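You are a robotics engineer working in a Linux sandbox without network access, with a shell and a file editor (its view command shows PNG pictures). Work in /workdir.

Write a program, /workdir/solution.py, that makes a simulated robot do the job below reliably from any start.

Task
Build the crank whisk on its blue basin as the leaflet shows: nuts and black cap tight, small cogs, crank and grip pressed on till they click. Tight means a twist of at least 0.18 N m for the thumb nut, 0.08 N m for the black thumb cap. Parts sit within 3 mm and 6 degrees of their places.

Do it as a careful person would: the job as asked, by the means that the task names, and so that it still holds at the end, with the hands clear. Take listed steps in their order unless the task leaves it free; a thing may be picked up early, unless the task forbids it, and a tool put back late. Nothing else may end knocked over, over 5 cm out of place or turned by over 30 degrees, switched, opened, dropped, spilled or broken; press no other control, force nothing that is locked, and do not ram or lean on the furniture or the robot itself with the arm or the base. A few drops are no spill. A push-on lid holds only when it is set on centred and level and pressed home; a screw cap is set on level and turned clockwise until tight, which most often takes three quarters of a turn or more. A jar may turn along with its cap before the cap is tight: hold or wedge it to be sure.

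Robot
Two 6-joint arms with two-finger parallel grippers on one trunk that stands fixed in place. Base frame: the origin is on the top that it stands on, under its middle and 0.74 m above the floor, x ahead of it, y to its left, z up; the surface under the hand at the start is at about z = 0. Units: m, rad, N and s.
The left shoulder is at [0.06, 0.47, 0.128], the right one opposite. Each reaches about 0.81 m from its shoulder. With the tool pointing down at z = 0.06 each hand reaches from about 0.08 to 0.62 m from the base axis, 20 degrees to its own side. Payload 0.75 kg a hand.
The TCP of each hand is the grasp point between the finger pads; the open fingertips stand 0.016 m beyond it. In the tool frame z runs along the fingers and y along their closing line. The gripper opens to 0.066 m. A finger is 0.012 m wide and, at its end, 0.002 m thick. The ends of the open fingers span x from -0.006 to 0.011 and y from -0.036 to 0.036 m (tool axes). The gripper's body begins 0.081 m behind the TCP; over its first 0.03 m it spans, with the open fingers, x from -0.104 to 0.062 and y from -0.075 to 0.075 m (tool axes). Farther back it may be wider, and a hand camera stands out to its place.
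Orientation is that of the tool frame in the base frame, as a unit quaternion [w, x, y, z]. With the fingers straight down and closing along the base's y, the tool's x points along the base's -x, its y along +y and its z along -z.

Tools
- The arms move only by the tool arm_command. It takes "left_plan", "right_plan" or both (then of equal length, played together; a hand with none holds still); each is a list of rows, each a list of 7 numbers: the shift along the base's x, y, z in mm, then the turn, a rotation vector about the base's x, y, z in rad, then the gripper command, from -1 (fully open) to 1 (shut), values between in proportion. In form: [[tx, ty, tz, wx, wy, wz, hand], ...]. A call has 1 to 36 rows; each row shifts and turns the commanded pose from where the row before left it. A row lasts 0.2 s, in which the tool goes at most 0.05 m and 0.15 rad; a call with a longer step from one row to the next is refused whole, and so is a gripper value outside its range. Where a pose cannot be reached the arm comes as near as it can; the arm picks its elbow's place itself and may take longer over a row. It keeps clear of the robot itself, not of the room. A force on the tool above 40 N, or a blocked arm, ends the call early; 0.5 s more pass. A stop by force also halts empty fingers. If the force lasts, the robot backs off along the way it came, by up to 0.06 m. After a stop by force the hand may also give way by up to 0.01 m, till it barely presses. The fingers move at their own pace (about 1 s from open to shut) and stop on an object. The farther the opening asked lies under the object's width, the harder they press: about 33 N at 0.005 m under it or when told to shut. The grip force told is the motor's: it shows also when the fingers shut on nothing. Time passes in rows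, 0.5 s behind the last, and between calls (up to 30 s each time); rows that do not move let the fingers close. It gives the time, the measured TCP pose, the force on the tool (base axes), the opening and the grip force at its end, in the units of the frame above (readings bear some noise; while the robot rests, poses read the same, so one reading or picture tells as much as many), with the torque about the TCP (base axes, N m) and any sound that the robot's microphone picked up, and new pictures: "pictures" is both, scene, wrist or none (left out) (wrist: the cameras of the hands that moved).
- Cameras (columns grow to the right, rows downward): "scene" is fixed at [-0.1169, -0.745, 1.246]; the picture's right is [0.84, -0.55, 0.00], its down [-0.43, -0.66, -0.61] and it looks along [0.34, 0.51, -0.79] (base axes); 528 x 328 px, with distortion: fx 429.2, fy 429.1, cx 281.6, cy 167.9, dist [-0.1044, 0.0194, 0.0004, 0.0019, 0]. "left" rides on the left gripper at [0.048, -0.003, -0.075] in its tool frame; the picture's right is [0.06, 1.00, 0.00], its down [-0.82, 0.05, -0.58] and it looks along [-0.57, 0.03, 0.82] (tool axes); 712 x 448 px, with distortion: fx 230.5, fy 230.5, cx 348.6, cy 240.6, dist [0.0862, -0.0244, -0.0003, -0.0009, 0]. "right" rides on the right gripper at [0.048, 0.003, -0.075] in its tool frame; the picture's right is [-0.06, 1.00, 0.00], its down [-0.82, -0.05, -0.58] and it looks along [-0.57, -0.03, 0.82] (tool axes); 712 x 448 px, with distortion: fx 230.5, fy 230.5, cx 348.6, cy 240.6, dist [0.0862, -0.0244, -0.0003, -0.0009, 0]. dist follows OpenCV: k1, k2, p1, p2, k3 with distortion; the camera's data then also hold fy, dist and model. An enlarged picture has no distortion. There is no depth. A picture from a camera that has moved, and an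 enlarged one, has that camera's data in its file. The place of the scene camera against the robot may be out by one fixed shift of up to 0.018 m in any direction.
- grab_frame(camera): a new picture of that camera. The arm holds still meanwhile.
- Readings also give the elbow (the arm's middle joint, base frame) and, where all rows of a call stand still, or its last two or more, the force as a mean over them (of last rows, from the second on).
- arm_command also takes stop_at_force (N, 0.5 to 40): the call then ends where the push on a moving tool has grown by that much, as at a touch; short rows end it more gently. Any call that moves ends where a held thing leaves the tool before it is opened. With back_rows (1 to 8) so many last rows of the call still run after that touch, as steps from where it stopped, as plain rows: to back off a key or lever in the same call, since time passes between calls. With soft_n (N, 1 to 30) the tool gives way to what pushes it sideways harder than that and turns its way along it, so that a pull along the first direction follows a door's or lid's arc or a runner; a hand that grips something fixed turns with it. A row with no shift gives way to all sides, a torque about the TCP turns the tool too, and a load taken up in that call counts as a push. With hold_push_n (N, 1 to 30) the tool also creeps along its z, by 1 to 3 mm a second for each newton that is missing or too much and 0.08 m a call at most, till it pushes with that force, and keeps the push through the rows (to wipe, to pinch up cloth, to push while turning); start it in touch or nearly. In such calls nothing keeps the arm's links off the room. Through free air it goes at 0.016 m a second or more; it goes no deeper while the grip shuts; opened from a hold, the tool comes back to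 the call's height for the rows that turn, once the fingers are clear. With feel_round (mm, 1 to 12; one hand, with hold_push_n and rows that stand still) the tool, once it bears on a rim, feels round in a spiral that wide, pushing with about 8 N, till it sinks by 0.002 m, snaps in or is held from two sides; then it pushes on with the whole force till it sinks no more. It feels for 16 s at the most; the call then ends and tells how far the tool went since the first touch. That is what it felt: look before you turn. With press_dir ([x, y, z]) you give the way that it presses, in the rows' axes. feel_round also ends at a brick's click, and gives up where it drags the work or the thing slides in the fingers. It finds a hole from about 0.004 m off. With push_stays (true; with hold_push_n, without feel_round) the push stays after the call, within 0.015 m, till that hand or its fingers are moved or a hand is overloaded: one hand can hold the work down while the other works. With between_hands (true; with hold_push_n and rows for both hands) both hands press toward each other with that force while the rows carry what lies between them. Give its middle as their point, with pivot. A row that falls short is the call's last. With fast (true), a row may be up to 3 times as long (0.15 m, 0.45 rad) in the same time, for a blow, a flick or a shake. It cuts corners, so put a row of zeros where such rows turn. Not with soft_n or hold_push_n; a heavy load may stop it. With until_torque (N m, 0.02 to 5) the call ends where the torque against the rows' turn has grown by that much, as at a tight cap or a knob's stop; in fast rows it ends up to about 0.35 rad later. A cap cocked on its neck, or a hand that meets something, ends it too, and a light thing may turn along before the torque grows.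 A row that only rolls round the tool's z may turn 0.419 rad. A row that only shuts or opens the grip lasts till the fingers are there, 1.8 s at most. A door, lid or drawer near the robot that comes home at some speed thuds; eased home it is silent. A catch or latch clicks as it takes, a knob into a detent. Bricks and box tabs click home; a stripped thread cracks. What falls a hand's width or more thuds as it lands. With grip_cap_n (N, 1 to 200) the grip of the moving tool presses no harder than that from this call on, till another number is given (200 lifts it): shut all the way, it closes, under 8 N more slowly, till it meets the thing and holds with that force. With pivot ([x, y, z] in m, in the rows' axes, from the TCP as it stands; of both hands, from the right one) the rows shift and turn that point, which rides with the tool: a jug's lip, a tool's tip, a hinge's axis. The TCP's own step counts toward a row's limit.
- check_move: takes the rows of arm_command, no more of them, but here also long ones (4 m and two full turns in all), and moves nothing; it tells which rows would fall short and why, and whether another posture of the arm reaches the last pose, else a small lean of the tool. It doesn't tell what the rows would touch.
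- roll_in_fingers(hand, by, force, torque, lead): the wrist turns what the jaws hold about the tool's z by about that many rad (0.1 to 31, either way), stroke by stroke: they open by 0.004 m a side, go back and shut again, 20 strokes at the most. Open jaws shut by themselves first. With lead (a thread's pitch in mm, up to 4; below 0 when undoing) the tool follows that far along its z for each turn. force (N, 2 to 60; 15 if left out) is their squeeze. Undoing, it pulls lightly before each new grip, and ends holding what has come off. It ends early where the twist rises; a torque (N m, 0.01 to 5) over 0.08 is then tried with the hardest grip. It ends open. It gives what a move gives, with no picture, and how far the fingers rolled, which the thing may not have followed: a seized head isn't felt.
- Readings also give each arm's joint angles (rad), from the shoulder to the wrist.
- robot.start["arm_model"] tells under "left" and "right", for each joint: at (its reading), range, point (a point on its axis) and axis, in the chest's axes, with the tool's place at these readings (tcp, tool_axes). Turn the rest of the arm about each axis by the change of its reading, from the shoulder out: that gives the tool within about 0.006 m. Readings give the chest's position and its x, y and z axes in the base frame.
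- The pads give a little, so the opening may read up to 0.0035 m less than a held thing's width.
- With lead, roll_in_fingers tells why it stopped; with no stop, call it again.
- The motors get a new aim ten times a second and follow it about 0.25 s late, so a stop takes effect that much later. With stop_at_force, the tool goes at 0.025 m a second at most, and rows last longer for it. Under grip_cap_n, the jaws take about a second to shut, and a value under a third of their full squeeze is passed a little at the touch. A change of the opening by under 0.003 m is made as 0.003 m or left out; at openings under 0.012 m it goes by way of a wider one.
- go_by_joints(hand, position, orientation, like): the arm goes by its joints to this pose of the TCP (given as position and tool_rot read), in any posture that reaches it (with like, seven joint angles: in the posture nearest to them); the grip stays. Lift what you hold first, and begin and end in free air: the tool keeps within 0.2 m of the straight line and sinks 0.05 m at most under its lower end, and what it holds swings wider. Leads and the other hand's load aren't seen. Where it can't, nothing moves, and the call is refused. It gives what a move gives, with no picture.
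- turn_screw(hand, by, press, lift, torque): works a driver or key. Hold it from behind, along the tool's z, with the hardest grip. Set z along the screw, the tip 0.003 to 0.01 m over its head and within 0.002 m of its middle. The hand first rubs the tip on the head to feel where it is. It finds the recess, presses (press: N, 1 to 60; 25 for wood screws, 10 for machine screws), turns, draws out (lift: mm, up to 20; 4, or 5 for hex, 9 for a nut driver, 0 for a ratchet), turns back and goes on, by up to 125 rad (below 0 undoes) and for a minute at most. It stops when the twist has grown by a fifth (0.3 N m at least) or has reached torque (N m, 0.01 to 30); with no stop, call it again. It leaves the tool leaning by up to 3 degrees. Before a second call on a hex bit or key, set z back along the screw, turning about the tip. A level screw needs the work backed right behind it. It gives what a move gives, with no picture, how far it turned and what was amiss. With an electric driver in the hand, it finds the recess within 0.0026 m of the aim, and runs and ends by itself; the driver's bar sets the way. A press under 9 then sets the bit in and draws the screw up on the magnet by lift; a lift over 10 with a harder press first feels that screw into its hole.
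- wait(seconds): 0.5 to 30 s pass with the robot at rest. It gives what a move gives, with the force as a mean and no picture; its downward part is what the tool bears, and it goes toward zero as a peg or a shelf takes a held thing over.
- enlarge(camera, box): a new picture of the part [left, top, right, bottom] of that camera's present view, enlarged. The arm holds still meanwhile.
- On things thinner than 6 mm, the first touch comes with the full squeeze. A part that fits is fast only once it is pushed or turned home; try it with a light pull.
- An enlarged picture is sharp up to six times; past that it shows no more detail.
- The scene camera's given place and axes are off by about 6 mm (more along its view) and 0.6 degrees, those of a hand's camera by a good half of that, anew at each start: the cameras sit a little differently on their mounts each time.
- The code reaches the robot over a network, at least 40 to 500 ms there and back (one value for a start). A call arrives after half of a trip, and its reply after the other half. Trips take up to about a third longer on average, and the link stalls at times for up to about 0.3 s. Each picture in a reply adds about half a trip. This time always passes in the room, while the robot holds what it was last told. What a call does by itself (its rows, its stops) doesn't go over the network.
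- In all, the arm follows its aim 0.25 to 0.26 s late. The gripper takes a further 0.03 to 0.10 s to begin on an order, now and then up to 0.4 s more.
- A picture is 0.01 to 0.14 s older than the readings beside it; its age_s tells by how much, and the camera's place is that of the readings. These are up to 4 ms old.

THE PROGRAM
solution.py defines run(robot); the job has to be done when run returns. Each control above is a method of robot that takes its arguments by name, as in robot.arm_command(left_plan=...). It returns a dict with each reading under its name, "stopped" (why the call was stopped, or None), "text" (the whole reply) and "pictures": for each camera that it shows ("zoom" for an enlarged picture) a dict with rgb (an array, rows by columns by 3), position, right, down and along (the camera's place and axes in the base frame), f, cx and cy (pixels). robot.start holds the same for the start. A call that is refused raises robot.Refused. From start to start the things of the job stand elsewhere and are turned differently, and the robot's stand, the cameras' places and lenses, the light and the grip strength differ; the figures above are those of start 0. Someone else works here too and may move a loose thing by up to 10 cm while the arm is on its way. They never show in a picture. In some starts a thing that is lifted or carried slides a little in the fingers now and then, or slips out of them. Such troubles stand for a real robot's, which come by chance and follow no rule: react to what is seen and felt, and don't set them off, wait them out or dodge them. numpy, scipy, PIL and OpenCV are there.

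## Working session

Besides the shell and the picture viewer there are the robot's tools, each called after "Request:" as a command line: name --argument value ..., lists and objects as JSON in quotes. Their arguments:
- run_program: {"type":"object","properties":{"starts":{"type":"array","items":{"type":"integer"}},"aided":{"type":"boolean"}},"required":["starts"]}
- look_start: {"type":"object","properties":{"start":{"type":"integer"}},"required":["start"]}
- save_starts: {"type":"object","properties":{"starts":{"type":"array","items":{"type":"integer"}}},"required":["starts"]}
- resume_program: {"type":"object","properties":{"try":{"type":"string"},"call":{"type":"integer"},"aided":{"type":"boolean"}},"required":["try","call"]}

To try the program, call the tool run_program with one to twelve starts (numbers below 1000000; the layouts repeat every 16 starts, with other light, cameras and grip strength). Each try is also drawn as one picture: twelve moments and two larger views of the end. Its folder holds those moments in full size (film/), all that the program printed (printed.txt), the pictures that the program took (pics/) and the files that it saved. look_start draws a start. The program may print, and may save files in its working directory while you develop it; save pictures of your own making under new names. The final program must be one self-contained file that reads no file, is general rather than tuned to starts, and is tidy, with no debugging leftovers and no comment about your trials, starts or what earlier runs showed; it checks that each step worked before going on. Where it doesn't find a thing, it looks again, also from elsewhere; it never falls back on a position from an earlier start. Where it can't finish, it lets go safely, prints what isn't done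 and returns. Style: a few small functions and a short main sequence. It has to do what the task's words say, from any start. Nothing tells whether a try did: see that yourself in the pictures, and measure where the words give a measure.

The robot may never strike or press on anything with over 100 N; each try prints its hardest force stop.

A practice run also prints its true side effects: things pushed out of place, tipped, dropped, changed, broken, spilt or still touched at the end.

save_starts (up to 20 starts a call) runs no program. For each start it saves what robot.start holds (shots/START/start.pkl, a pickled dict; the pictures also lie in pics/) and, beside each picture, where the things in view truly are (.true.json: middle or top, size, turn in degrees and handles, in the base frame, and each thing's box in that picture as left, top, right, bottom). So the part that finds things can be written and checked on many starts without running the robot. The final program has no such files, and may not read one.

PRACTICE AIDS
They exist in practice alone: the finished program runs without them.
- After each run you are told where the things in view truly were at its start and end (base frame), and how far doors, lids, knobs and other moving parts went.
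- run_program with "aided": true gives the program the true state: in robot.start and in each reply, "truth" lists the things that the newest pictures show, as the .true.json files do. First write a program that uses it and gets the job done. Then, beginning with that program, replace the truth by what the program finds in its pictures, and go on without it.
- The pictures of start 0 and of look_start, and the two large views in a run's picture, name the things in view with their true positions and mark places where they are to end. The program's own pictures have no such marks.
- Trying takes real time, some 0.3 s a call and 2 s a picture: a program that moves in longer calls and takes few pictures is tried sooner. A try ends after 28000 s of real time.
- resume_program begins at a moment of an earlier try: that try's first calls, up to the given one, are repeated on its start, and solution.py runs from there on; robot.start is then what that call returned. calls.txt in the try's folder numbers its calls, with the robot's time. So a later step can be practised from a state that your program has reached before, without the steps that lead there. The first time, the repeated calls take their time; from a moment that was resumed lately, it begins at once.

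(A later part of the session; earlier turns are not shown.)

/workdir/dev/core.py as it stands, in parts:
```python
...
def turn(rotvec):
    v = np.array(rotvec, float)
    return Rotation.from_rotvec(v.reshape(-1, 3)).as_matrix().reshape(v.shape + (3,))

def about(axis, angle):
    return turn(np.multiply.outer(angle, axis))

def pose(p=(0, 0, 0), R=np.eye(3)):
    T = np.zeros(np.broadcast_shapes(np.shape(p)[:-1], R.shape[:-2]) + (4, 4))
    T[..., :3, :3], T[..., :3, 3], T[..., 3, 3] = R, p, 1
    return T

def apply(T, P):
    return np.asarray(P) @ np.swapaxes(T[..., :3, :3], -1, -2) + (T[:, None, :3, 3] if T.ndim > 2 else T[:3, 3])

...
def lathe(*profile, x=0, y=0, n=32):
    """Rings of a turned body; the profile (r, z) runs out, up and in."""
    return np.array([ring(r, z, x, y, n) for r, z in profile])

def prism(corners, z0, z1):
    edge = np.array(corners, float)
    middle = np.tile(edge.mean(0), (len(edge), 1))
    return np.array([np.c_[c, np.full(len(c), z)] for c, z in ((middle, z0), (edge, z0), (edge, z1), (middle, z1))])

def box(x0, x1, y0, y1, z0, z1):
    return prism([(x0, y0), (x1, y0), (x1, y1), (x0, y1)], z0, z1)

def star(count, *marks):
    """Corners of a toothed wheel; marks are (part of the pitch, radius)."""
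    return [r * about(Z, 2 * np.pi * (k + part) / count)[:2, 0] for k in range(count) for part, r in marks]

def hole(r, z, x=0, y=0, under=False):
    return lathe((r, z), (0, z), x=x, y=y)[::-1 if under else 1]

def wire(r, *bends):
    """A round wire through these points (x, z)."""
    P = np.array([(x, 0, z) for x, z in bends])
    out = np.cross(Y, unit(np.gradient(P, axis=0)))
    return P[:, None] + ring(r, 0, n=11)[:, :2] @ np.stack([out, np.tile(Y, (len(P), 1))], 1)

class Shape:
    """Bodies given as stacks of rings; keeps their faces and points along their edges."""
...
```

```bash
cd /workdir; cat dev/see.py dev/dbg.py dev/vis.py dev/shapes.py dev/mont.py solution.py
```

```text
from move import *  # DEV

# ---------------------------------------------------------------- finding things

def grid(reach, step):
    axis = np.arange(-int(reach / step), int(reach / step) + 1) * step
    return np.stack(np.meshgrid(axis, axis, 0), -1).reshape(-1, 3)

def best_few(places, scores, n, apart):
    """Indices of the highest scores whose places lie apart."""
    chosen, scores = [], scores.copy()
    while len(chosen) < n and scores.max() > -np.inf:
        chosen.append(scores.argmax())
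        scores[norm(places - places[chosen[-1]], axis=1) < apart] = -np.inf
    return chosen

def spot_bench(view, middle):
    """The best fit of basin and board in a view, anywhere round that middle."""
    rim, shifts = ring(76, RIM, n=48), middle + grid(250, 5)
    scores = view.match(rim + shifts[:, None], np.cross(Z, rim), 2)
    fits = []
    for k in best_few(shifts, scores, 4, 25):
        turned = pose(shifts[k], about(Z, np.radians(np.arange(-90, 90, 3))))
        P, D = View.edges(view, Shape(BOARD, *BASIN[1::3], spacing=4), turned[30])
        moves = turned @ inv(turned[30])
        T = turned[view.match(apply(moves, P), D @ np.swapaxes(moves[:, :3, :3], 1, 2), 3).argmax()]
        T = fit(Shape(*BASIN, spacing=2.5), T, [view], 12, near(T, 30, .06))[0]
        fits.append(fit(BENCH, T, [view], 12))
    return max(fits, key=lambda f: f[1])

def near(T0, mm, rad):
    return lambda T: gap(T, T0) / np.repeat([mm, rad], 3)

def sight(arm, shape, known, reach, around=None):
    """Look at a thing whose place is known (None: the fingers) and correct the arm by it."""
    T = arm.tool() if known is None else known
    view = arm.look(apply(T, shape.points) if around is None else around)
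    if known is None:
        view.screens = []
    seen, score, H = fit(shape, T, [view], reach, near(T, reach, reach / 300))
    if score > .45:
        arm.calibrate(view, seen, known, H)
    log('sight', arm.side, round(score, 2), gap(seen, T) * [1, 1, 1, 57, 57, 57]); keep(view, [(shape, seen)], 'sight')  # DEV
    return score > .45

def get_bearings(arm):
    """Find the basin, and learn from views of it how the arm's readings are off."""
    for middle in ([320, 0, 0], [320, 200, 0], [320, -200, 0], [200, 0, 0]):
        arm.follow(np.linspace(arm.q, arm.joints(arm.facing(middle + 80 * Z, 330, .55)), 8))
        view = arm.look(middle + grid(300, 150))
        seen, score, H = spot_bench(view, np.array(middle))
        log('bench', score, seen[:3, 3]); keep(view, [(BENCH, seen)], 'bench')  # DEV
        if score > .55:
            break
    else:
        raise Failed('the basin is not to be seen')
    level = pose(seen[:3, 3] * [1, 1, 0], about(Z, np.arctan2(seen[1, 0], seen[0, 0])))
    arm.base, view.T = inv(level) @ arm.base, inv(level) @ view.T
    arm.calibrate(view, inv(level) @ seen, np.eye(4), np.kron(np.eye(2), level[:3, :3].T) @ H @ np.kron(np.eye(2), level[:3, :3]))
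    arm.set_jaws(30)
    arm.send(np.zeros((2, 6)))
    for reach in (8, 3):
        sight(arm, Shape(*jaws(arm.width, FINGER_TIP), spacing=.7), None, reach)
    arm.grip = -1
    own = np.sign(arm.base[1, 3])
    for x, y, *angles in ((0, 0, .5, 0, .9), (0, 0, .75, .4, -.2), (0, 0, .6, -.5, 0), (0, 0, .5, 0, -1.2),
                          (-60, 120, .1, 0, -.4), (-60, 120, .5, -.9, .8), (-100, 150, .15, 0, 1.3), (0, 0, .4, 0, 0)):
        T = arm.facing(np.array([x, y * own, 60]), 290, angles[0], *np.multiply(angles[1:], own))
        arm.follow(np.linspace(arm.q, np.clip(arm.joints(T), *LIMITS), 8))
        sight(arm, BENCH, np.eye(4), 25 if len(arm.sightings) < 6 else 8)
    log('errors', arm.errors[:3], np.degrees(arm.errors[3:11]), arm.errors[11:14], np.degrees(arm.errors[14:]), arm.last_misfit)  # DEV
import numpy as np, cv2, pickle, os
np.set_printoptions(precision=2, suppress=True, linewidth=220)
STATE = dict(n=0, robot=None, quiet=False)
def log(*a):
    if STATE['quiet']: return
    with open('log.txt', 'a') as f: print(*[round(x, 3) if isinstance(x, (float, np.floating)) else x for x in a], file=f)
def overlay(v, items):
    im = v.rgb.copy()
    for it, c in zip(items, [(0, 255, 0), (255, 0, 255), (0, 255, 255), (255, 255, 0)] * 9):
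        P, D = v.edges(it[0], it[1], most=1500)
        u = np.round(v.pixels(P)).astype(int)
        im[u[:, 1], u[:, 0]] = c
    return im
def keep(v, items, tag):
    if STATE['quiet']: return
    STATE['n'] += 1
    os.makedirs('k', exist_ok=True)
    cv2.imwrite(f"k/{STATE['n']:04d}_{tag}.jpg", overlay(v, items)[:, :, ::-1], [cv2.IMWRITE_JPEG_QUALITY, 90])
    log(f"   [k{STATE['n']}]")
def pack(v, **k):
    return dict(png=cv2.imencode('.png', v.rgb)[1], f=v.f, centre=v.centre, T=v.T, q=getattr(v, 'q', None), tool=v.screens[0][1] if v.screens else None, **k)
NAMES = {'whisk bridge': 'bridge', 'wire beater': 'beater', 'splash guard': 'guard', 'drive cog': 'drive', 'cog housing': 'housing', 'small cog': 'cog', 'thumb nut': 'nut', 'crank arm': 'crank', 'black thumb cap': 'cap', 'crank grip': 'grip'}
def truths(robot):
    """name, centre in the room's frame, record"""
    T = robot.start['truth']; b = [t for t in T if 'basin' in t['name']][0]
    a = np.radians(b['yaw'] + 90); R = np.array([[np.cos(a), np.sin(a), 0], [-np.sin(a), np.cos(a), 0], [0, 0, 1]])
    return [(NAMES[t['name']], R @ (np.array(t['centre']) - np.array(b['centre']) * [1, 1, 0]) * 1000, t) for t in T if t['name'] in NAMES]
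def extra(r):
    import re
    return ' | '.join(l for l in r['text'].split('\n') if not re.match(r'(left_|right_|chest |t: |(left|right) joints allow|truth|stops so far[^|]*N$|$)', l))[:500]
import pickle,sys
from core import *
from PIL import Image
from mont import mont
np.set_printoptions(precision=2,suppress=True,linewidth=200)
def qR(q): return Rotation.from_quat([q[1],q[2],q[3],q[0]]).as_matrix()
def mkview(p):
    rgb=p['rgb']
    if rgb.ndim<3: rgb=cv2.imdecode(rgb,1)
    R=np.array([p['right'],p['down'],p['along']]).T; u,_,vt=np.linalg.svd(R)
    T=pose(np.array(p['position'])*1000,u@vt)
    if 'dist' in p:
        K=np.array([[p['f'],0,p['cx']],[0,p['fy'],p['cy']],[0,0,1]])
        N=K*[[1.1,1,1],[1,1.1,1],[1,1,1]]; p=dict(p,f=N[0,0])
        rgb=cv2.undistort(rgb,K,np.array(p['dist']),None,N)
    return View(rgb,p['f'],(p['cx']-.5,p['cy']-.5) if 0 else (p['cx'],p['cy']),T)
def draw(v,items,up=1,crop=None):
    im=cv2.resize(v.rgb,None,fx=up,fy=up,interpolation=cv2.INTER_CUBIC)
    for it,c in zip(items,[(0,255,0),(255,0,255),(0,255,255),(255,255,0)]*9):
        P,D=v.edges(it[0],it[1],most=3000)
        for u in (v.pixels(P)+.5)*up-.5:
            im[int(round(u[1])),int(round(u[0]))]=c
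    return im
def unpack(d,width=66):
    from arm import jaws,FINGER_HULL
    v=View(cv2.imdecode(d['png'],1),d['f'],d['centre'],d['T'])
    if d.get('tool') is not None: v.screens=[(Shape(*jaws(d.get('width',width),FINGER_HULL),spacing=20),d['tool'])]
    return v
import functools
@functools.lru_cache(9)
def loadviews(st): return pickle.load(open(f'/workdir/runs/013_start{st}/views.pkl','rb'))
def crop(v,c,r,size=440,items=()):
    """upright square crop round the point c"""
    e=unit(c-v.T[:3,3]); x=unit(np.cross(e,Z+.01*X)); y=np.cross(e,x); f=size/2/r*norm(c-v.T[:3,3])
    T=pose(v.T[:3,3],np.c_[x,y,e]); K=lambda f,c:np.array([[f,0,c[0]],[0,f,c[1]],[0,0,1]])
    Hm=K(f,[size/2]*2)@T[:3,:3].T@v.T[:3,:3]@inv(K(v.f,v.centre))
    w=View(cv2.warpPerspective(v.rgb,Hm,(size,size),flags=cv2.INTER_CUBIC),f,[size/2]*2,T,v.screens)
    w.rgb=(255*(w.rgb/255)**.75).astype(np.uint8)
    return draw(w,items)
from bundle import *
from types import SimpleNamespace as N
def seg(r,x0,n=12):
    a=np.linspace(-1,1,n+1)*np.arccos(x0/r); return np.c_[r*np.cos(a),r*np.sin(a)]
M={}
M['beater']=(lambda p:[lathe((p.b,3),(p.b,1),(p.b+1,0),(p.rf,0),(p.rf,p.zf),(p.r,p.zk),(p.r,p.zc0),(p.rc,p.zc0),(p.rc,p.zc1),(p.r,p.zc1),(p.r,p.zs),(p.rt,p.zs),(p.rt,p.zt),(p.re,p.H),(0,p.H),n=24)]+
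   [wire(p.w,(7,p.w0),(p.r1,p.z1),(p.r2,p.z2),(p.r3,p.z3),(p.r4,p.z4),(p.r5,p.z5),(6.5,p.w6))@about(Z,k*np.pi/4) for k in range(8)],
   dict(b=4.5,rf=8,zf=24,r=5,zk=29,zc0=62,rc=7.5,zc1=70,zs=93.5,rt=4,zt=108,re=2,H=112,w=.9,w0=6,r1=17,z1=7.5,r2=24.6,z2=14,r3=27.6,z3=24,r4=25,z4=41,r5=18,z5=54,w6=65),8)
M['cog']=(lambda p:[prism(star(14,(-p.a/10,p.root),(-p.b/10,p.tip),(p.b/10,p.tip),(p.a/10,p.root)),0,p.h),lathe((p.r,p.h),(p.r,p.H-.6),(p.r-.6,p.H),(p.bore,p.H),(p.bore,p.h)),hole(p.bu,0,under=True)],
   dict(a=2.3,b=.9,root=12,tip=15.5,h=10,r=9.5,H=20,bore=4.3,bu=4.6),14)
M['drive']=(lambda p:[prism(star(20,(-p.a/10,p.root),(-p.b/10,p.tip),(p.b/10,p.tip),(p.a/10,p.root)),0,p.h),lathe((p.r,p.h),(p.r,p.zs-.6),(p.r-.6,p.zs),(p.rt,p.zs),(p.rt,p.zt),(p.re,p.H),(p.bore,p.H),(p.bore,p.h))],
   dict(a=2.3,b=1,root=18.4,tip=21.5,h=10,r=11,zs=40,rt=8,zt=50,re=6.8,H=52,bore=5.4),20)
M['nut']=(lambda p:[prism(star(18,(0,p.tip),(.5,p.root)),p.h,p.H),lathe((p.bu,0),(p.r-.5,0),(p.r,.5),(p.r,p.h)),hole(p.bore,p.H)],
   dict(tip=14,root=13.3,h=5,H=16,r=7,bu=3.8,bore=3.1),18)
M['cap']=(lambda p:[prism(star(12,(0,p.tip),(.25,p.mid),(.5,p.root),(.75,p.mid)),0,p.H)],dict(tip=13.5,mid=13,root=12.5,H=17.5),12)
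M['grip']=(lambda p:[lathe((p.b,6),(p.b,.6),(p.b+.6,0),(p.r-.7,0),(p.r,.7),(p.r,p.z0),(p.r1,p.z1),(p.r2,p.z2),(p.r3,p.z3),(p.r4,p.z4),(0,p.H))],
   dict(b=4.2,r=11,z0=22,r1=12.5,z1=24,r2=13.5,z2=27,r3=12,z3=32,r4=7,z4=35,H=36),1)
M['crank']=(lambda p:[lathe((p.b,0),(p.r,0),(p.r,p.h),(p.b,p.h),(p.b,0)),box(12,p.L,-p.w,p.w,p.z0,p.t),lathe((p.pr,p.t),(p.pr,p.pz),(p.pe,p.H),(0,p.H),x=p.px,n=16)],
   dict(b=8.2,r=14,h=10,L=64,w=8,z0=0,t=8,pr=4,pz=27,pe=2.5,H=30,px=55),1)
M['guard']=(lambda p:[prism(seg(p.R,29),p.z0,p.z1),prism(seg(p.r,p.x0),0,p.z0),box(p.h0,p.h1,-p.w,p.w,p.z1,p.H)],
   dict(R=79,z0=6,z1=9,r=70,x0=29.5,h0=46.3,h1=57.5,w=15,H=28),1)
M['housing']=(lambda p:[box(-p.w,p.w,-p.L,p.L,0,p.H),hole(p.b,p.H)],dict(w=28,L=58,H=28,b=12),1)
M['bridge']=(lambda p:[box(-p.w,p.w,-p.L,p.L,0,p.t),lathe((p.r,p.t),(p.r,p.zs),(p.rt,p.zs),(p.rt,p.H-2),(1.5,p.H),(0,p.H),n=16)]+
   [b for s in (1,-1) for b in (box(-p.rw,p.rw,*sorted((s*p.r0,s*p.r1)),p.t,p.rh),hole(p.hs,p.t,y=s*p.ys),hole(p.hb,p.t,y=s*p.yb))],
   dict(w=28,L=112,t=10,r=5,zs=62,rt=3,H=74,rw=28,r0=59.5,r1=62.5,rh=14,hs=3.6,ys=98,hb=5.4,yb=32),1)
M['basin']=(lambda p:[lathe((p.rf,0),(p.rf,p.zf),(p.rb,p.zf+.2),(p.rm,p.zm),(p.R,p.H),(p.Ri,p.H),(p.ri,25),(p.rfl,p.zfl),(0,p.zfl),n=64)]+[b for s in (1,-1) for b in (box(-p.ey,p.ey,*sorted((74*s,p.ex*s)),p.ez0,p.ez1),lathe((3,p.ez1),(3,p.sz-2),(p.se,p.sz),(0,p.sz),y=s*97,n=16),lathe((p.pr,p.zfl),(p.pr,p.pz-3),(p.pe,p.pz),(0,p.pz),y=s*34,n=16))],
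   dict(rf=66,zf=4,rb=70,rm=74.4,zm=25,R=78,H=96,Ri=73.5,ri=70.5,rfl=67,zfl=6,ey=20,ex=113,ez0=86,ez1=95.5,sz=120,se=1.8,pr=4,pz=26,pe=2.3),1)
CEN=dict(basin=[0,0,48],beater=[0,0,56],cog=[0,0,10],drive=[0,0,26],nut=[0,0,8],cap=[0,0,9],grip=[0,0,18],crank=[25,0,15],guard=[54,0,14.5],housing=[0,0,14],bridge=[0,0,37])
def near(T0,mm,rad): return lambda T: gap(T,T0)/np.repeat([mm,rad],3)
def make(n): return lambda par: Shape(*M[n][0](N(**par)),spacing=1 if n in('bridge','guard','housing','beater','basin') else .5)
def groups(n,par,sts=(0,11,14)):
    S=make(n)(par); G=[]
    for st in sts:
        for i in {d['i'] for d in loadviews(st) if d['name']==n}:
            D=[d for d in loadviews(st) if d['i']==i]; V=[unpack(d) for d in D]; t=D[0]['t']; best=[]
            if n=='basin': Rs=[np.eye(3)]
            elif t['tilt']>10: Rs=[about(Z,a)@about(Y,np.radians(t['tilt']))@about(Z,b) for a in np.arange(12)*np.pi/6 for b in (0,)]
            elif M[n][2]>1: Rs=[about(Z,a) for a in np.arange(4)*np.pi/2/M[n][2]]
            else: Rs=[about(Z,np.radians(t['yaw']+a)) for a in (0,90,180,270)]
            for R in Rs:
                T=pose(D[0]['c'],R)@pose(-np.array(CEN[n])); best.append(fit(S,T,V[::2],6,near(T,3,.15)))
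            T=max(best,key=lambda f:f[1])[0]
            T,sc,_=max((fit(S,T@pose(R=about(Z,a)),V,2) for a in np.arange(4)*np.pi/2/M[n][2]),key=lambda f:f[1])
            print(n,st,round(sc,2),T[:3,3],T[:3,2],(apply(T,CEN[n])-D[0]['c']))
            G+=[dict(T=T,views=[(v,())],prior=near(T,.6,.008),c=D[0]['c'],size=max(t['size'])*560+2) for v in V]
    return G
if __name__=='__main__':
    ims=[]
    for n in sys.argv[1:]:
        par=M[n][1]; G=groups(n,par)
        par=bundle(make(n),par,G,levels=(1,0,0,0) if n!='guard' else (0,0,0),psig=1.5,fixed=('w','H') if n=='beater' else ('z0',) if n=='guard' else ())
        pickle.dump((par,G),open(f'/tmp/shape_{n}.pkl','wb'),protocol=4) if 0 else pickle.dump(par,open(f'/tmp/shape_{n}.pkl','wb'))
        S=make(n)(par); G.sort(key=lambda g:unit(g['views'][0][0].T[:3,3]-g['c'])[2])
        if n=='basin': ims+=[cv2.rotate(draw(g['views'][0][0],[(S,g['T'])])[:,132:580],1) for g in sorted(G,key=lambda g:-g['views'][0][0].f*g['score'])[:16:2]]
        for g in (G[0],G[1],G[len(G)//2],G[-1]) if n!='basin' else []: ims.append(crop(g['views'][0][0],g['c'],g['size']*(.6 if n=='guard' else 1),440,[(S,g['T'])]))
    ims=[cv2.resize(i,(440,440)) for i in ims]; mont(ims,4,440,flip=False)
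import sys,glob
from PIL import Image,ImageDraw
def mont(fs,cols=3,w=534,out='/tmp/m.png',flip=True,label=True):
    ims=[Image.open(f).convert('RGB') if isinstance(f,str) else Image.fromarray(f) for f in fs]
    h=int(w*ims[0].height/ims[0].width)
    W=Image.new('RGB',(w*cols,h*((len(ims)+cols-1)//cols)))
    for i,im in enumerate(ims):
        if flip: im=im.rotate(180)
        im=im.resize((w,h),Image.LANCZOS)
        if label: ImageDraw.Draw(im).text((3,3),fs[i].split('/')[-1] if isinstance(fs[i],str) else str(i),fill=(255,255,0))
        W.paste(im,((i%cols)*w,(i//cols)*h))
    W.save(out)
if __name__=='__main__':
    mont(sys.argv[4:],int(sys.argv[1]),int(sys.argv[2]),flip=sys.argv[3]=='1')
import sys; sys.path.insert(0,'/workdir/dev')
from see import *
def run(robot):
    L,R=Arm(robot,'left'),Arm(robot,'right')
    L.park();R.park()
    for a in (R,L):
        get_bearings(a); a.park()
    TR=truths(robot)
    cloud=[Shape(*BASIN,spacing=25).points,LEAFLET,*robot_body((L,R))]
    for n,c,t in TR:
        s=np.array(t['size'])*500
        if t['tilt']>10: s[:]=s.max(); s[2]=(t['foot_top_z'][1]-t['foot_top_z'][0])*500
        cloud.append(apply(pose(c,about(Z,np.radians(t['yaw']+0))),Shape(box(-s[0],s[0],-s[1],s[1],-s[2],s[2]),spacing=10).points))
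    cloud=np.float32(np.concatenate(cloud))
    out=[]; rng=np.random.default_rng(0); done=set(); H=hand(66)
    normal=sum(t['tilt']>10 for n,c,t in TR)<=1
    for a in (L,R):
        for i,(n,c,t) in [(99,('basin',np.array([0,0,60.]),dict(size=[.226,.156,.12],tilt=0)))]+list(enumerate(TR)):
            if (c[1]>=0)!=(a is L) or (n in done and normal) or (not normal and t['tilt']<10): continue
            done.add(n); r=max(t['size'])*500
            N=1500; lean=rng.uniform(0,1.25,N)
            sw=rng.uniform(-3,3,N); T=a.facing(c,max(175,r*2+70),lean,sw,-sw+rng.choice([0,0,1.5,-1.5,2.7],N)); T=T[a.slack(T)>.08][:400]; T=T[H.clearance(T,cloud)>22]
            if len(T)<5: continue
            ch=[T[:,2,2].argmin()]
            for k in range(6): ch.append(norm(T[:,None,:3,2]-T[ch,:3,2],axis=2).min(1).argmax())
            ch.sort(key=lambda k:a.joints(T[k])[5])
            for k in ch:
                try: travel(a,T[k],cloud)
                except Failed as e: log(n,e); continue
                log('  off',gap(a.tool(),T[k])[:3])
                v=a.look(c+(r+8)*np.r_[np.eye(3),-np.eye(3)]); out.append(pack(v,name=n,i=i,c=c,t=t))
                if n=='basin':
                    for P in ([0,98,120],[0,-98,120],[0,33,28],[0,-33,28]):
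                        v=a.look(P+25*np.r_[np.eye(3),-np.eye(3)]); out.append(pack(v,name=n,i=i,c=c,t=t,extra=1))
            log(n,len(T),a.reply['t'])
            pickle.dump(out,open('views.pkl','wb'))
        travel(a,a.tool(inverse(pose([210,0,190],about(Y,-.15)@DOWN))),cloud)
```

```bash
cd /workdir; python -c "
import pickle,glob
for f in sorted(glob.glob('/tmp/shape_*.pkl')):
    print(f, {k:round(float(v),2) for k,v in pickle.load(open(f,'rb')).items()})
"; ls; ls runs; ls shots/0 shots/0/pics; python -c "
import json
for t in json.load(open('shots/0/pics/000_scene.true.json')): print(t)
" | cut -c1-420
```

```text
/tmp/shape_basin.pkl {'rf': 66.21, 'zf': 5.86, 'rb': 70.95, 'rm': 74.42, 'zm': 22.65, 'R': 77.66, 'H': 95.83, 'Ri': 73.57, 'ri': 70.5, 'rfl': 67.02, 'zfl': 10.36, 'ey': 19.61, 'ex': 112.47, 'ez0': 85.02, 'ez1': 95.11, 'sz': 119.36, 'se': 3.0, 'pr': 3.94, 'pz': 26.69, 'pe': 4.22}
/tmp/shape_beater.pkl {'b': 4.43, 'rf': 7.93, 'zf': 23.78, 'r': 4.98, 'zk': 28.75, 'zc0': 61.7, 'rc': 7.52, 'zc1': 69.74, 'zs': 93.25, 'rt': 3.99, 'zt': 108.41, 're': 1.94, 'H': 112.0, 'w': 0.9, 'w0': 5.64, 'r1': 17.04, 'z1': 7.95, 'r2': 24.45, 'z2': 14.82, 'r3': 27.49, 'z3': 26.48, 'r4': 25.56, 'z4': 40.55, 'r5': 18.0, 'z5': 54.73, 'w6': 66.33}
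/tmp/shape_bridge.pkl {'w': 28.14, 'L': 112.25, 't': 10.15, 'r': 4.86, 'zs': 62.66, 'rt': 2.82, 'H': 73.74, 'rw': 27.91, 'r0': 59.8, 'r1': 63.38, 'rh': 14.55, 'hs': 3.43, 'ys': 97.15, 'hb': 5.4, 'yb': 34.02}
/tmp/shape_cap.pkl {'tip': 13.6, 'mid': 13.1, 'root': 12.51, 'H': 16.36}
/tmp/shape_cog.pkl {'a': 2.55, 'b': 1.05, 'root': 12.36, 'tip': 15.33, 'h': 10.05, 'r': 9.52, 'H': 20.03, 'bore': 4.35, 'bu': 5.37}
/tmp/shape_crank.pkl {'b': 8.37, 'r': 13.95, 'h': 10.77, 'L': 63.38, 'w': 7.79, 'z0': 0.3, 't': 8.27, 'pr': 3.94, 'pz': 27.17, 'pe': 2.53, 'H': 29.71, 'px': 54.67}
/tmp/shape_drive.pkl {'a': 2.64, 'b': 1.07, 'root': 18.41, 'tip': 21.31, 'h': 9.95, 'r': 10.96, 'zs': 39.95, 'rt': 7.95, 'zt': 49.91, 're': 6.84, 'H': 52.03, 'bore': 5.46}
/tmp/shape_grip.pkl {'b': 4.85, 'r': 11.01, 'z0': 22.06, 'r1': 13.43, 'z1': 25.89, 'r2': 13.46, 'z2': 29.45, 'r3': 12.94, 'z3': 31.85, 'r4': 9.49, 'z4': 35.31, 'H': 37.28}
/tmp/shape_guard.pkl {'R': 78.55, 'z0': 6.0, 'z1': 9.09, 'r': 69.96, 'x0': 29.9, 'h0': 46.07, 'h1': 56.96, 'w': 15.03, 'H': 26.16}
/tmp/shape_housing.pkl {'w': 27.85, 'L': 57.96, 'H': 27.76, 'b': 11.89}
/tmp/shape_nut.pkl {'tip': 14.04, 'root': 13.28, 'h': 5.61, 'H': 15.5, 'r': 6.95, 'bu': 4.37, 'bore': 3.29}
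dev
pics
runs
shots
solution.py
start0
002_start2
003_start2
004_start2
005_start2
006_start0
007_start0
007_start14
008_start11
008_start2
008_start27
009_start11
009_start6
010_start11
010_start6
011_start11
011_start14
011_start5
012_start11
013_start0
013_start11
013_start14
shots/0:
pics
start.pkl

shots/0/pics:
000_left.json
000_left.png
000_left.true.json
000_right.json
000_right.png
000_right.true.json
000_scene.json
000_scene.png
000_scene.true.json
time_s
things
```

View /workdir/start0/pics/000_scene.png

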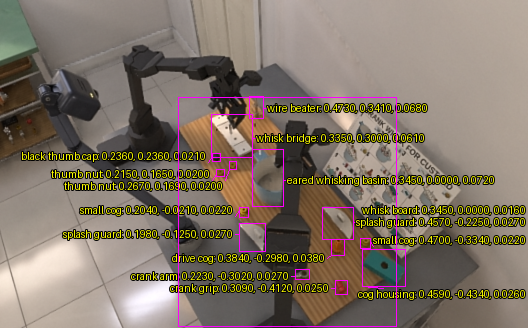

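```bash
cd /workdir; python -c "
import json
for t in json.load(open('shots/0/pics/000_scene.true.json'))['things']: t.pop('box',0); print(t)
" | cut -c1-420; ls pics | head; ls /tmp/*.png /tmp/*.jpg | head -40; ls runs/002_start2 runs/002_start2/pics runs/003_start2
```

```text
{'name': 'eared whisking basin', 'centre': [0.345, 0.0, 0.072], 'size': [0.226, 0.156, 0.12], 'yaw': -90.0, 'tilt': 0, 'foot_top_z': [0.012, 0.132]}
{'name': 'whisk bridge', 'centre': [0.335, 0.3, 0.061], 'size': [0.224, 0.056, 0.074], 'yaw': -90.0, 'tilt': 0, 'foot_top_z': [0.024, 0.098]}
{'name': 'wire beater', 'centre': [0.504, 0.146, 0.068], 'size': [0.056, 0.056, 0.112], 'yaw': 80.0, 'tilt': 0, 'foot_top_z': [0.012, 0.124]}
{'name': 'wire beater', 'centre': [0.473, 0.341, 0.068], 'size': [0.056, 0.056, 0.112], 'yaw': 51.0, 'tilt': 0, 'foot_top_z': [0.012, 0.124]}
{'name': 'splash guard', 'centre': [0.457, -0.225, 0.027], 'size': [0.147, 0.05, 0.029], 'yaw': -90.0, 'tilt': 0, 'foot_top_z': [0.012, 0.041]}
{'name': 'splash guard', 'centre': [0.198, -0.125, 0.027], 'size': [0.147, 0.05, 0.029], 'yaw': -83.0, 'tilt': 0, 'foot_top_z': [0.012, 0.041]}
{'name': 'drive cog', 'centre': [0.384, -0.298, 0.038], 'size': [0.038, 0.038, 0.052], 'yaw': -108.0, 'tilt': 0, 'foot_top_z': [0.012, 0.064]}
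{'name': 'cog housing', 'centre': [0.459, -0.434, 0.026], 'size': [0.116, 0.056, 0.028], 'yaw': 110.0, 'tilt': 0, 'foot_top_z': [0.012, 0.04]}
{'name': 'small cog', 'centre': [0.204, -0.021, 0.022], 'size': [0.026, 0.026, 0.02], 'yaw': -89.0, 'tilt': 0, 'foot_top_z': [0.012, 0.032]}
{'name': 'thumb nut', 'centre': [0.267, 0.169, 0.02], 'size': [0.028, 0.028, 0.016], 'yaw': -70.0, 'tilt': 0, 'foot_top_z': [0.012, 0.028]}
{'name': 'small cog', 'centre': [0.47, -0.334, 0.022], 'size': [0.026, 0.026, 0.02], 'yaw': 143.0, 'tilt': 0, 'foot_top_z': [0.012, 0.032]}
{'name': 'thumb nut', 'centre': [0.215, 0.165, 0.02], 'size': [0.028, 0.028, 0.016], 'yaw': -175.0, 'tilt': 0, 'foot_top_z': [0.012, 0.028]}
{'name': 'crank arm', 'centre': [0.223, -0.302, 0.027], 'size': [0.078, 0.028, 0.03], 'yaw': 152.0, 'tilt': 0, 'foot_top_z': [0.012, 0.042]}
{'name': 'black thumb cap', 'centre': [0.236, 0.236, 0.021], 'size': [0.027, 0.027, 0.018], 'yaw': -98.0, 'tilt': 0, 'foot_top_z': [0.012, 0.03]}
{'name': 'crank grip', 'centre': [0.309, -0.412, 0.025], 'size': [0.027, 0.027, 0.036], 'yaw': 77.0, 'tilt': 85, 'foot_top_z': [0.01, 0.04]}
{'name': 'whisk board', 'centre': [0.345, 0.0, 0.016], 'size': [0.92, 0.33, 0.032], 'yaw': -90.0, 'tilt': 0, 'foot_top_z': [0.0, 0.032]}
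/tmp/m.png
/tmp/m1.png
/tmp/m2.png
/tmp/m3.png
runs/002_start2:
calls.txt
film
film.png
pics
printed.txt
solution.py

runs/002_start2/pics:
000_left.json
000_left.png
000_right.json
000_right.png
000_scene.json
000_scene.png
001_zoom.json
001_zoom.png
002_zoom.json
002_zoom.png
003_zoom.json
003_zoom.png
004_zoom.json
004_zoom.png
005_zoom.json
005_zoom.png

runs/003_start2:
picsls: cannot access '/tmp/*.jpg': No such file or directory
```

```bash
cd /workdir; ls -la runs/003_start2/pics runs/003_start2/ pics; python -c "
from PIL import Image
for i in range(1,6): print(Image.open(f'runs/002_start2/pics/00{i}_zoom.png').size)"; cd dev; python mont.py 3 500 1 ../runs/002_start2/pics/00{1,2,3,4,5}_zoom.png
```

```text
pics:
total 8
drwxr-xr-x 2 agent agent 4096 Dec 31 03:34 .
drwxr-xr-x 7 agent agent 4096 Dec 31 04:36 ..

runs/003_start2/:
total 12
drwxr-xr-x  3 agent agent 4096 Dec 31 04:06 .
drwxr-xr-x 23 agent agent 4096 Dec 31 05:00 ..
drwxr-xr-x  2 agent agent 4096 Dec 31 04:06 pics

runs/003_start2/pics:
total 1024
drwxr-xr-x 2 agent agent   4096 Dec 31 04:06 .
drwxr-xr-x 3 agent agent   4096 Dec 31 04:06 ..
-rw-r--r-- 1 agent agent    276 Jan  1  1970 000_left.json
-rw-r--r-- 1 agent agent 392375 Jan  1  1970 000_left.png
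-rw-r--r-- 1 agent agent    279 Jan  1  1970 000_right.json
-rw-r--r-- 1 agent agent 362748 Jan  1  1970 000_right.png
-rw-r--r-- 1 agent agent    278 Jan  1  1970 000_scene.json
-rw-r--r-- 1 agent agent 266389 Jan  1  1970 000_scene.png
(528, 328)
(528, 328)
(528, 328)
(528, 328)
(528, 328)
```

View /tmp/m.png

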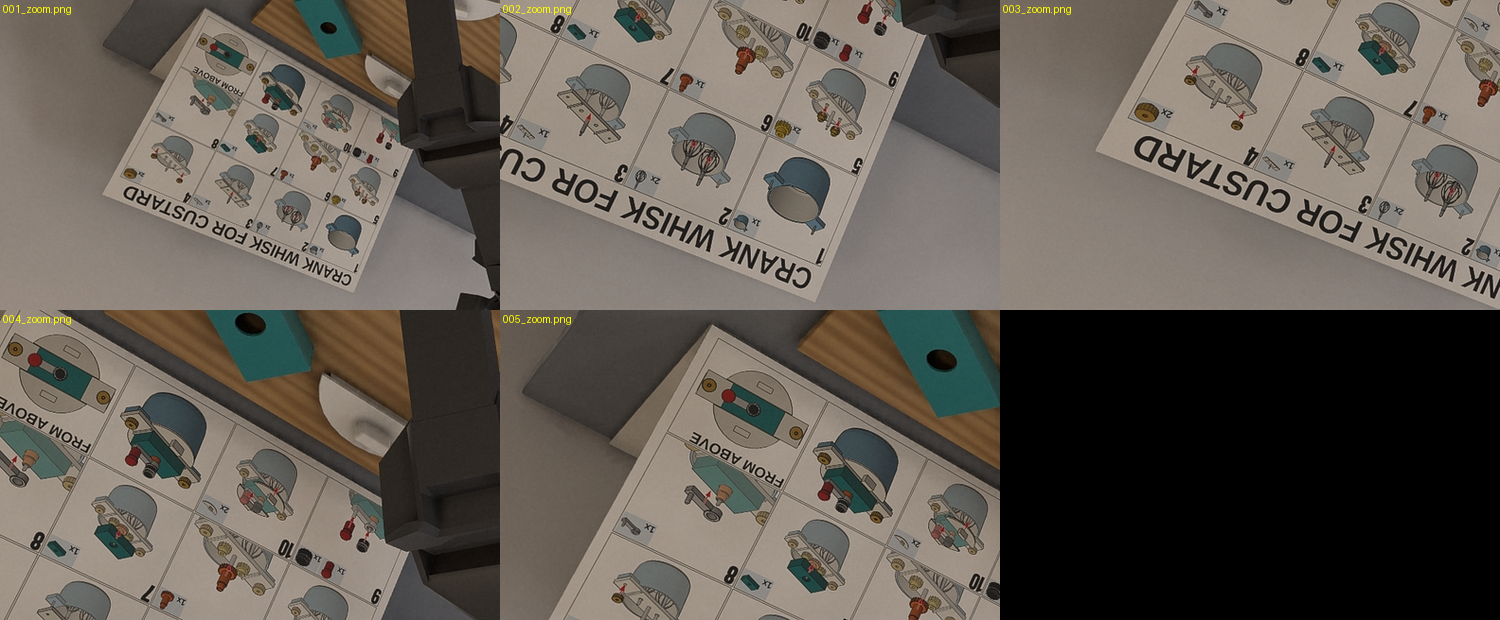

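```bash
cd /workdir/dev; cat > parts.py <<'EOF'
from arm import *  # DEV

# ---------------------------------------------------------------- the things
# The room's frame: its origin is on the table under the basin, x leads away from the robot, y along the basin's ears.

BOARD_TOP, RIM, STUD, PEG = 12, 96, 97, 34
BOARD = box(-165, 165, -460, 460, 0, BOARD_TOP)
LEAFLET = np.array([(175 + 85 * s, y, 275 * s) for s in np.linspace(0, 1, 20) for y in np.arange(-510, -45, 15)])
ANY_WAY = np.radians(np.arange(0, 360, 15))

class Kind:
    """A kind of part, in its own frame: the origin is at its foot, and z is up once it is in its place.

    folds: how often its look repeats in a turn. ways: the turns about z in which it fits its place.
    holds: (point, width, directions of the jaws) where it can be taken.
    on, seats: the part that it goes on, and its places there. depth: how far it slides down to its seat."""
    def __init__(self, name, bodies, folds=1, ways=(0,), holds=(), on=None, seats=(), depth=0, clicks=False, torque=0):
        self.name, self.bodies, self.folds, self.ways, self.holds = name, bodies, folds, np.array(ways), holds
        self.on, self.seats, self.depth, self.clicks, self.torque = on, seats, depth, clicks, torque
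        corners = np.concatenate([b.reshape(-1, 3) for b in bodies])
        self.middle = (corners.min(0) + corners.max(0)) / 2
        self.radius = norm(corners - self.middle, axis=1).max()
        self.shape = Shape(*bodies, spacing=.5 + self.radius / 120)
        cells = np.unique(np.round(self.shape.points / (3 + self.radius / 40)), axis=0, return_index=True)[1]
        self.dots = self.shape.points[cells]

def teeth(count, root, tip):
    return prism(star(count, (-.26, root), (-.105, tip), (.105, tip), (.26, root)), 0, 10)

def segment(r, chord):
    a = np.linspace(-1, 1, 13) * np.arccos(chord / r)
    return np.c_[r * np.cos(a), r * np.sin(a)]

def at_both_ends(*bodies):
    return [b * [side, side, 1] for b in bodies for side in (1, -1)]

def pair(y, z):
    return [pose([0, y, z]), pose([0, -y, z])]

BASIN = Kind('basin', [
    lathe((66.5, 0), (66.5, 6), (71.3, 6.2), (74.7, 23), (78, RIM), (73.9, RIM), (70.8, 25), (67.3, 10), (0, 10), n=64),
    *at_both_ends(box(-19.8, 19.8, 74, 113, 85.5, 95.6), lathe((3, 95.6), (3, 118), (1.8, 120), (0, 120), y=STUD, n=16),
                  lathe((4, 10), (4, 25), (2.5, 28), (0, 28), y=PEG, n=16))], 2)
BEATER = Kind('beater', [
    lathe((4.4, 3), (4.4, 1), (5.4, 0), (8, 0), (8, 24), (5, 29), (5, 61.7), (7.5, 61.7), (7.5, 69.7), (5, 69.7),
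          (5, 93.3), (4, 93.3), (4, 108.4), (2, 112), (0, 112), n=24),
    *(wire(.9, (7, 5.6), (17, 8), (24.45, 14.8), (27.5, 26.5), (25.55, 40.5), (18, 54.7), (6.5, 66.3)) @ about(Z, a)
      for a in ANY_WAY[::3])],
    8, ANY_WAY, [(Z * 84, 10, ANY_WAY)], BASIN, pair(PEG, 10), 18)
BRIDGE = Kind('bridge', [
    box(-28.1, 28.1, -112.1, 112.1, 0, 10.1), lathe((4.9, 10), (4.9, 62.7), (2.9, 62.7), (2.9, 72), (1.5, 74), (0, 74), n=16),
    *at_both_ends(box(-27.9, 27.9, 59.8, 63.4, 10, 14.5), hole(3.45, 10.1, y=STUD), hole(5.4, 10.1, y=PEG))],
    2, (0, np.pi), [(Z * 40, 10, ANY_WAY)], BASIN, [pose(Z * RIM)], 27)
NUT = Kind('thumb nut', [
    prism(star(18, (0, 14), (.5, 13.3)), 5.6, 15.5), lathe((4.4, 0), (6.5, 0), (7, .5), (7, 5.6)), hole(3.3, 15.5)],
    18, ANY_WAY, [(Z * 10.5, 28, ANY_WAY)], BRIDGE, pair(STUD, 10), 14, torque=.18)
COG = Kind('small cog', [
    teeth(14, 12.35, 15.35), lathe((9.5, 10), (9.5, 19.4), (8.9, 20), (4.35, 20), (4.35, 10)), hole(5.35, 0, under=True)],
    14, ANY_WAY, [(Z * 17, 19, ANY_WAY)], BRIDGE, pair(PEG, 11), 18, clicks=True)
DRIVE = Kind('drive cog', [
    teeth(20, 18.4, 21.3), lathe((11, 10), (11, 39.4), (10.4, 40), (8, 40), (8, 50), (6.85, 52), (5.45, 52), (5.45, 10))],
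    20, ANY_WAY, [(Z * 31, 22, ANY_WAY)], BRIDGE, [pose(Z * 10)], 64)
HOUSING = Kind('housing', [box(-27.9, 27.9, -58, 58, 0, 27.8), hole(11.9, 27.8)],
               2, (0, np.pi), [(Z * 18, 56, (np.pi / 2, -np.pi / 2))], BRIDGE, [pose(Z * 10)], 64)
CRANK = Kind('crank', [
    lathe((8.4, 0), (14, 0), (14, 10.8), (8.4, 10.8), (8.4, 0)), box(12, 63.4, -7.8, 7.8, .3, 8.3),
    lathe((4, 8.3), (4, 27.2), (2.5, 29.7), (0, 29.7), x=54.7, n=16)],
    1, (0,), [(Z * 7, 28, np.radians([-30, -15, 0, 15, 30, 150, 165, 180, 195, 210]))],
    BRIDGE, [pose(Z * 50, about(Z, -np.pi / 2))], 24, clicks=True)
GRIP = Kind('grip', [
    lathe((4.4, 6), (4.4, .6), (5, 0), (10.3, 0), (11, .7), (11, 22), (13.4, 25.9), (13.5, 29.5), (12.9, 31.9), (9.5, 35.3), (0, 37.3))],
    1, ANY_WAY, [(Z * 16, 24, ANY_WAY)], CRANK, [pose([54.7, 0, 8.5])], 21, clicks=True)
CAP = Kind('thumb cap', [prism(star(12, (0, 13.6), (.25, 13.1), (.5, 12.5), (.75, 13.1)), 0, 16.4)],
           12, ANY_WAY, [(Z * 10, 26, ANY_WAY)], BRIDGE, [pose(Z * 63)], 11, torque=.08)
GUARD = Kind('guard', [prism(segment(78.5, 29), 7, 10.1), prism(segment(70, 29.9), 0, 7), box(46, 57, -15, 15, 10.1, 27.2)],
             1, (0,), [((51.5, 0, 21), 11, (np.pi / 2, -np.pi / 2)), ((51.5, 0, 21), 30, (0, np.pi))],
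             BASIN, [pose([side, 0, RIM - 7], about(Z, a)) for side, a in ((1, 0), (-1, np.pi))], 18)
STEPS = [BEATER, BRIDGE, NUT, COG, DRIVE, HOUSING, CRANK, GRIP, CAP, GUARD]
BENCH = Shape(BOARD, *(body + Z * BOARD_TOP for body in BASIN.bodies), spacing=2.5)

class Part:
    """A part and where it was last seen."""
    def __init__(self, kind, T, seat=None):
        self.kind, self.T, self.seat = kind, T, seat

    @property
    def middle(self):
        return apply(self.T, self.kind.middle)

    @property
    def dots(self):
        return apply(self.T, self.kind.dots)
EOF
python - <<'EOF'
import time; t=time.time()
from parts import *
print(time.time()-t)
for k in [BASIN]+STEPS: print(k.name,len(k.shape.points),len(k.shape.faces),len(k.dots),k.middle,round(k.radius))
EOF
cat ../runs/013_start0/log.txt | head -40; tail -5 ../runs/013_start0/calls.txt
```

```text
0.5783877372741699
basin 15351 728 2582 [ 0.  0. 60.] 120
beater 11111 864 543 [ 0.  0. 56.] 57
bridge 3253 244 477 [ 0.  0. 37.] 121
thumb nut 3242 236 222 [0.   0.   7.75] 16
small cog 5562 328 294 [-0. -0. 10.] 18
drive cog 9781 464 574 [-0.  0. 26.] 34
housing 1687 44 307 [ 0.   0.  13.9] 66
crank 2766 188 294 [24.7   0.   14.85] 42
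grip 3670 320 358 [ 0.    0.   18.65] 21
thumb cap 3503 144 234 [0.  0.  8.2] 16
guard 3543 90 576 [53.75  0.   13.6 ] 77
bench 0.75 [353.74 -17.06  -6.98]
   [k1]
sight right 0.61 [ 1.68 -3.19  1.1  -0.18 -0.43 -0.22]
   [k2]
sight right 0.61 [ 0.08  0.05 -0.07 -0.06 -0.07 -0.02]
   [k3]
sight right 0.73 [ 0.15 -2.27 -0.46 -0.13  0.21 -0.08]
   [k4]
sight right 0.71 [ 4.22  3.19  3.99  0.44 -0.45 -0.42]
   [k5]
sight right 0.74 [-0.47  1.44  1.14  0.12 -0.04 -0.11]
   [k6]
sight right 0.73 [ 0.72  0.37 -0.38 -0.05  0.03  0.06]
   [k7]
sight right 0.76 [-1.19  0.32 -0.    0.11  0.1   0.18]
   [k8]
sight right 0.75 [ 0.49 -0.52 -0.78  0.11 -0.05 -0.13]
   [k9]
sight right 0.73 [-0.32 -0.9   0.19  0.05  0.06  0.01]
   [k10]
sight right 0.73 [ 0.31  0.02 -0.35  0.01 -0.04 -0.06]
   [k11]
errors [ 13.39 -26.16   1.98] [-0.08  0.1   1.21  0.01 -0.12  0.81 -1.74  1.48] [-0.    2.28  1.36] [-0.37 -0.06  0.15] [0.28 0.94 0.9  0.63 0.36 0.73 0.48 0.52 0.52 0.49 0.35]
bench 0.692 [344.97   3.86  -5.33]
   [k12]
sight left 0.38 [ 11.48 -12.31 -15.94  -1.55   1.93   0.99]
   [k13]
sight left 0.31 [ 0.22 -2.08  0.1   0.18  0.65 -0.12]
   [k14]
sight left 0.71 [ 4.14  0.89  1.56  0.37 -0.23  0.26]
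   [k15]
sight left 0.65 [-1.48  3.68 -1.7   0.44  0.05 -0.21]
   [k16]
sight left 0.72 [ 0.87  0.12 -0.34 -0.3   0.1   0.06]
   [k17]
sight left 0.73 [ 0.16  0.09 -0.88 -0.17 -0.07  0.15]
   [k18]
sight left 0.73 [ 0.21 -0.65  0.28  0.02  0.05  0.06]
   [k19]
sight left 0.76 [-0.16  0.33  0.1   0.08 -0.06 -0.04]
234 405.7 s arm_command
235 405.8 s enlarge
236 408.3 s arm_command
237 408.4 s enlarge
238 412.9 s arm_command
```

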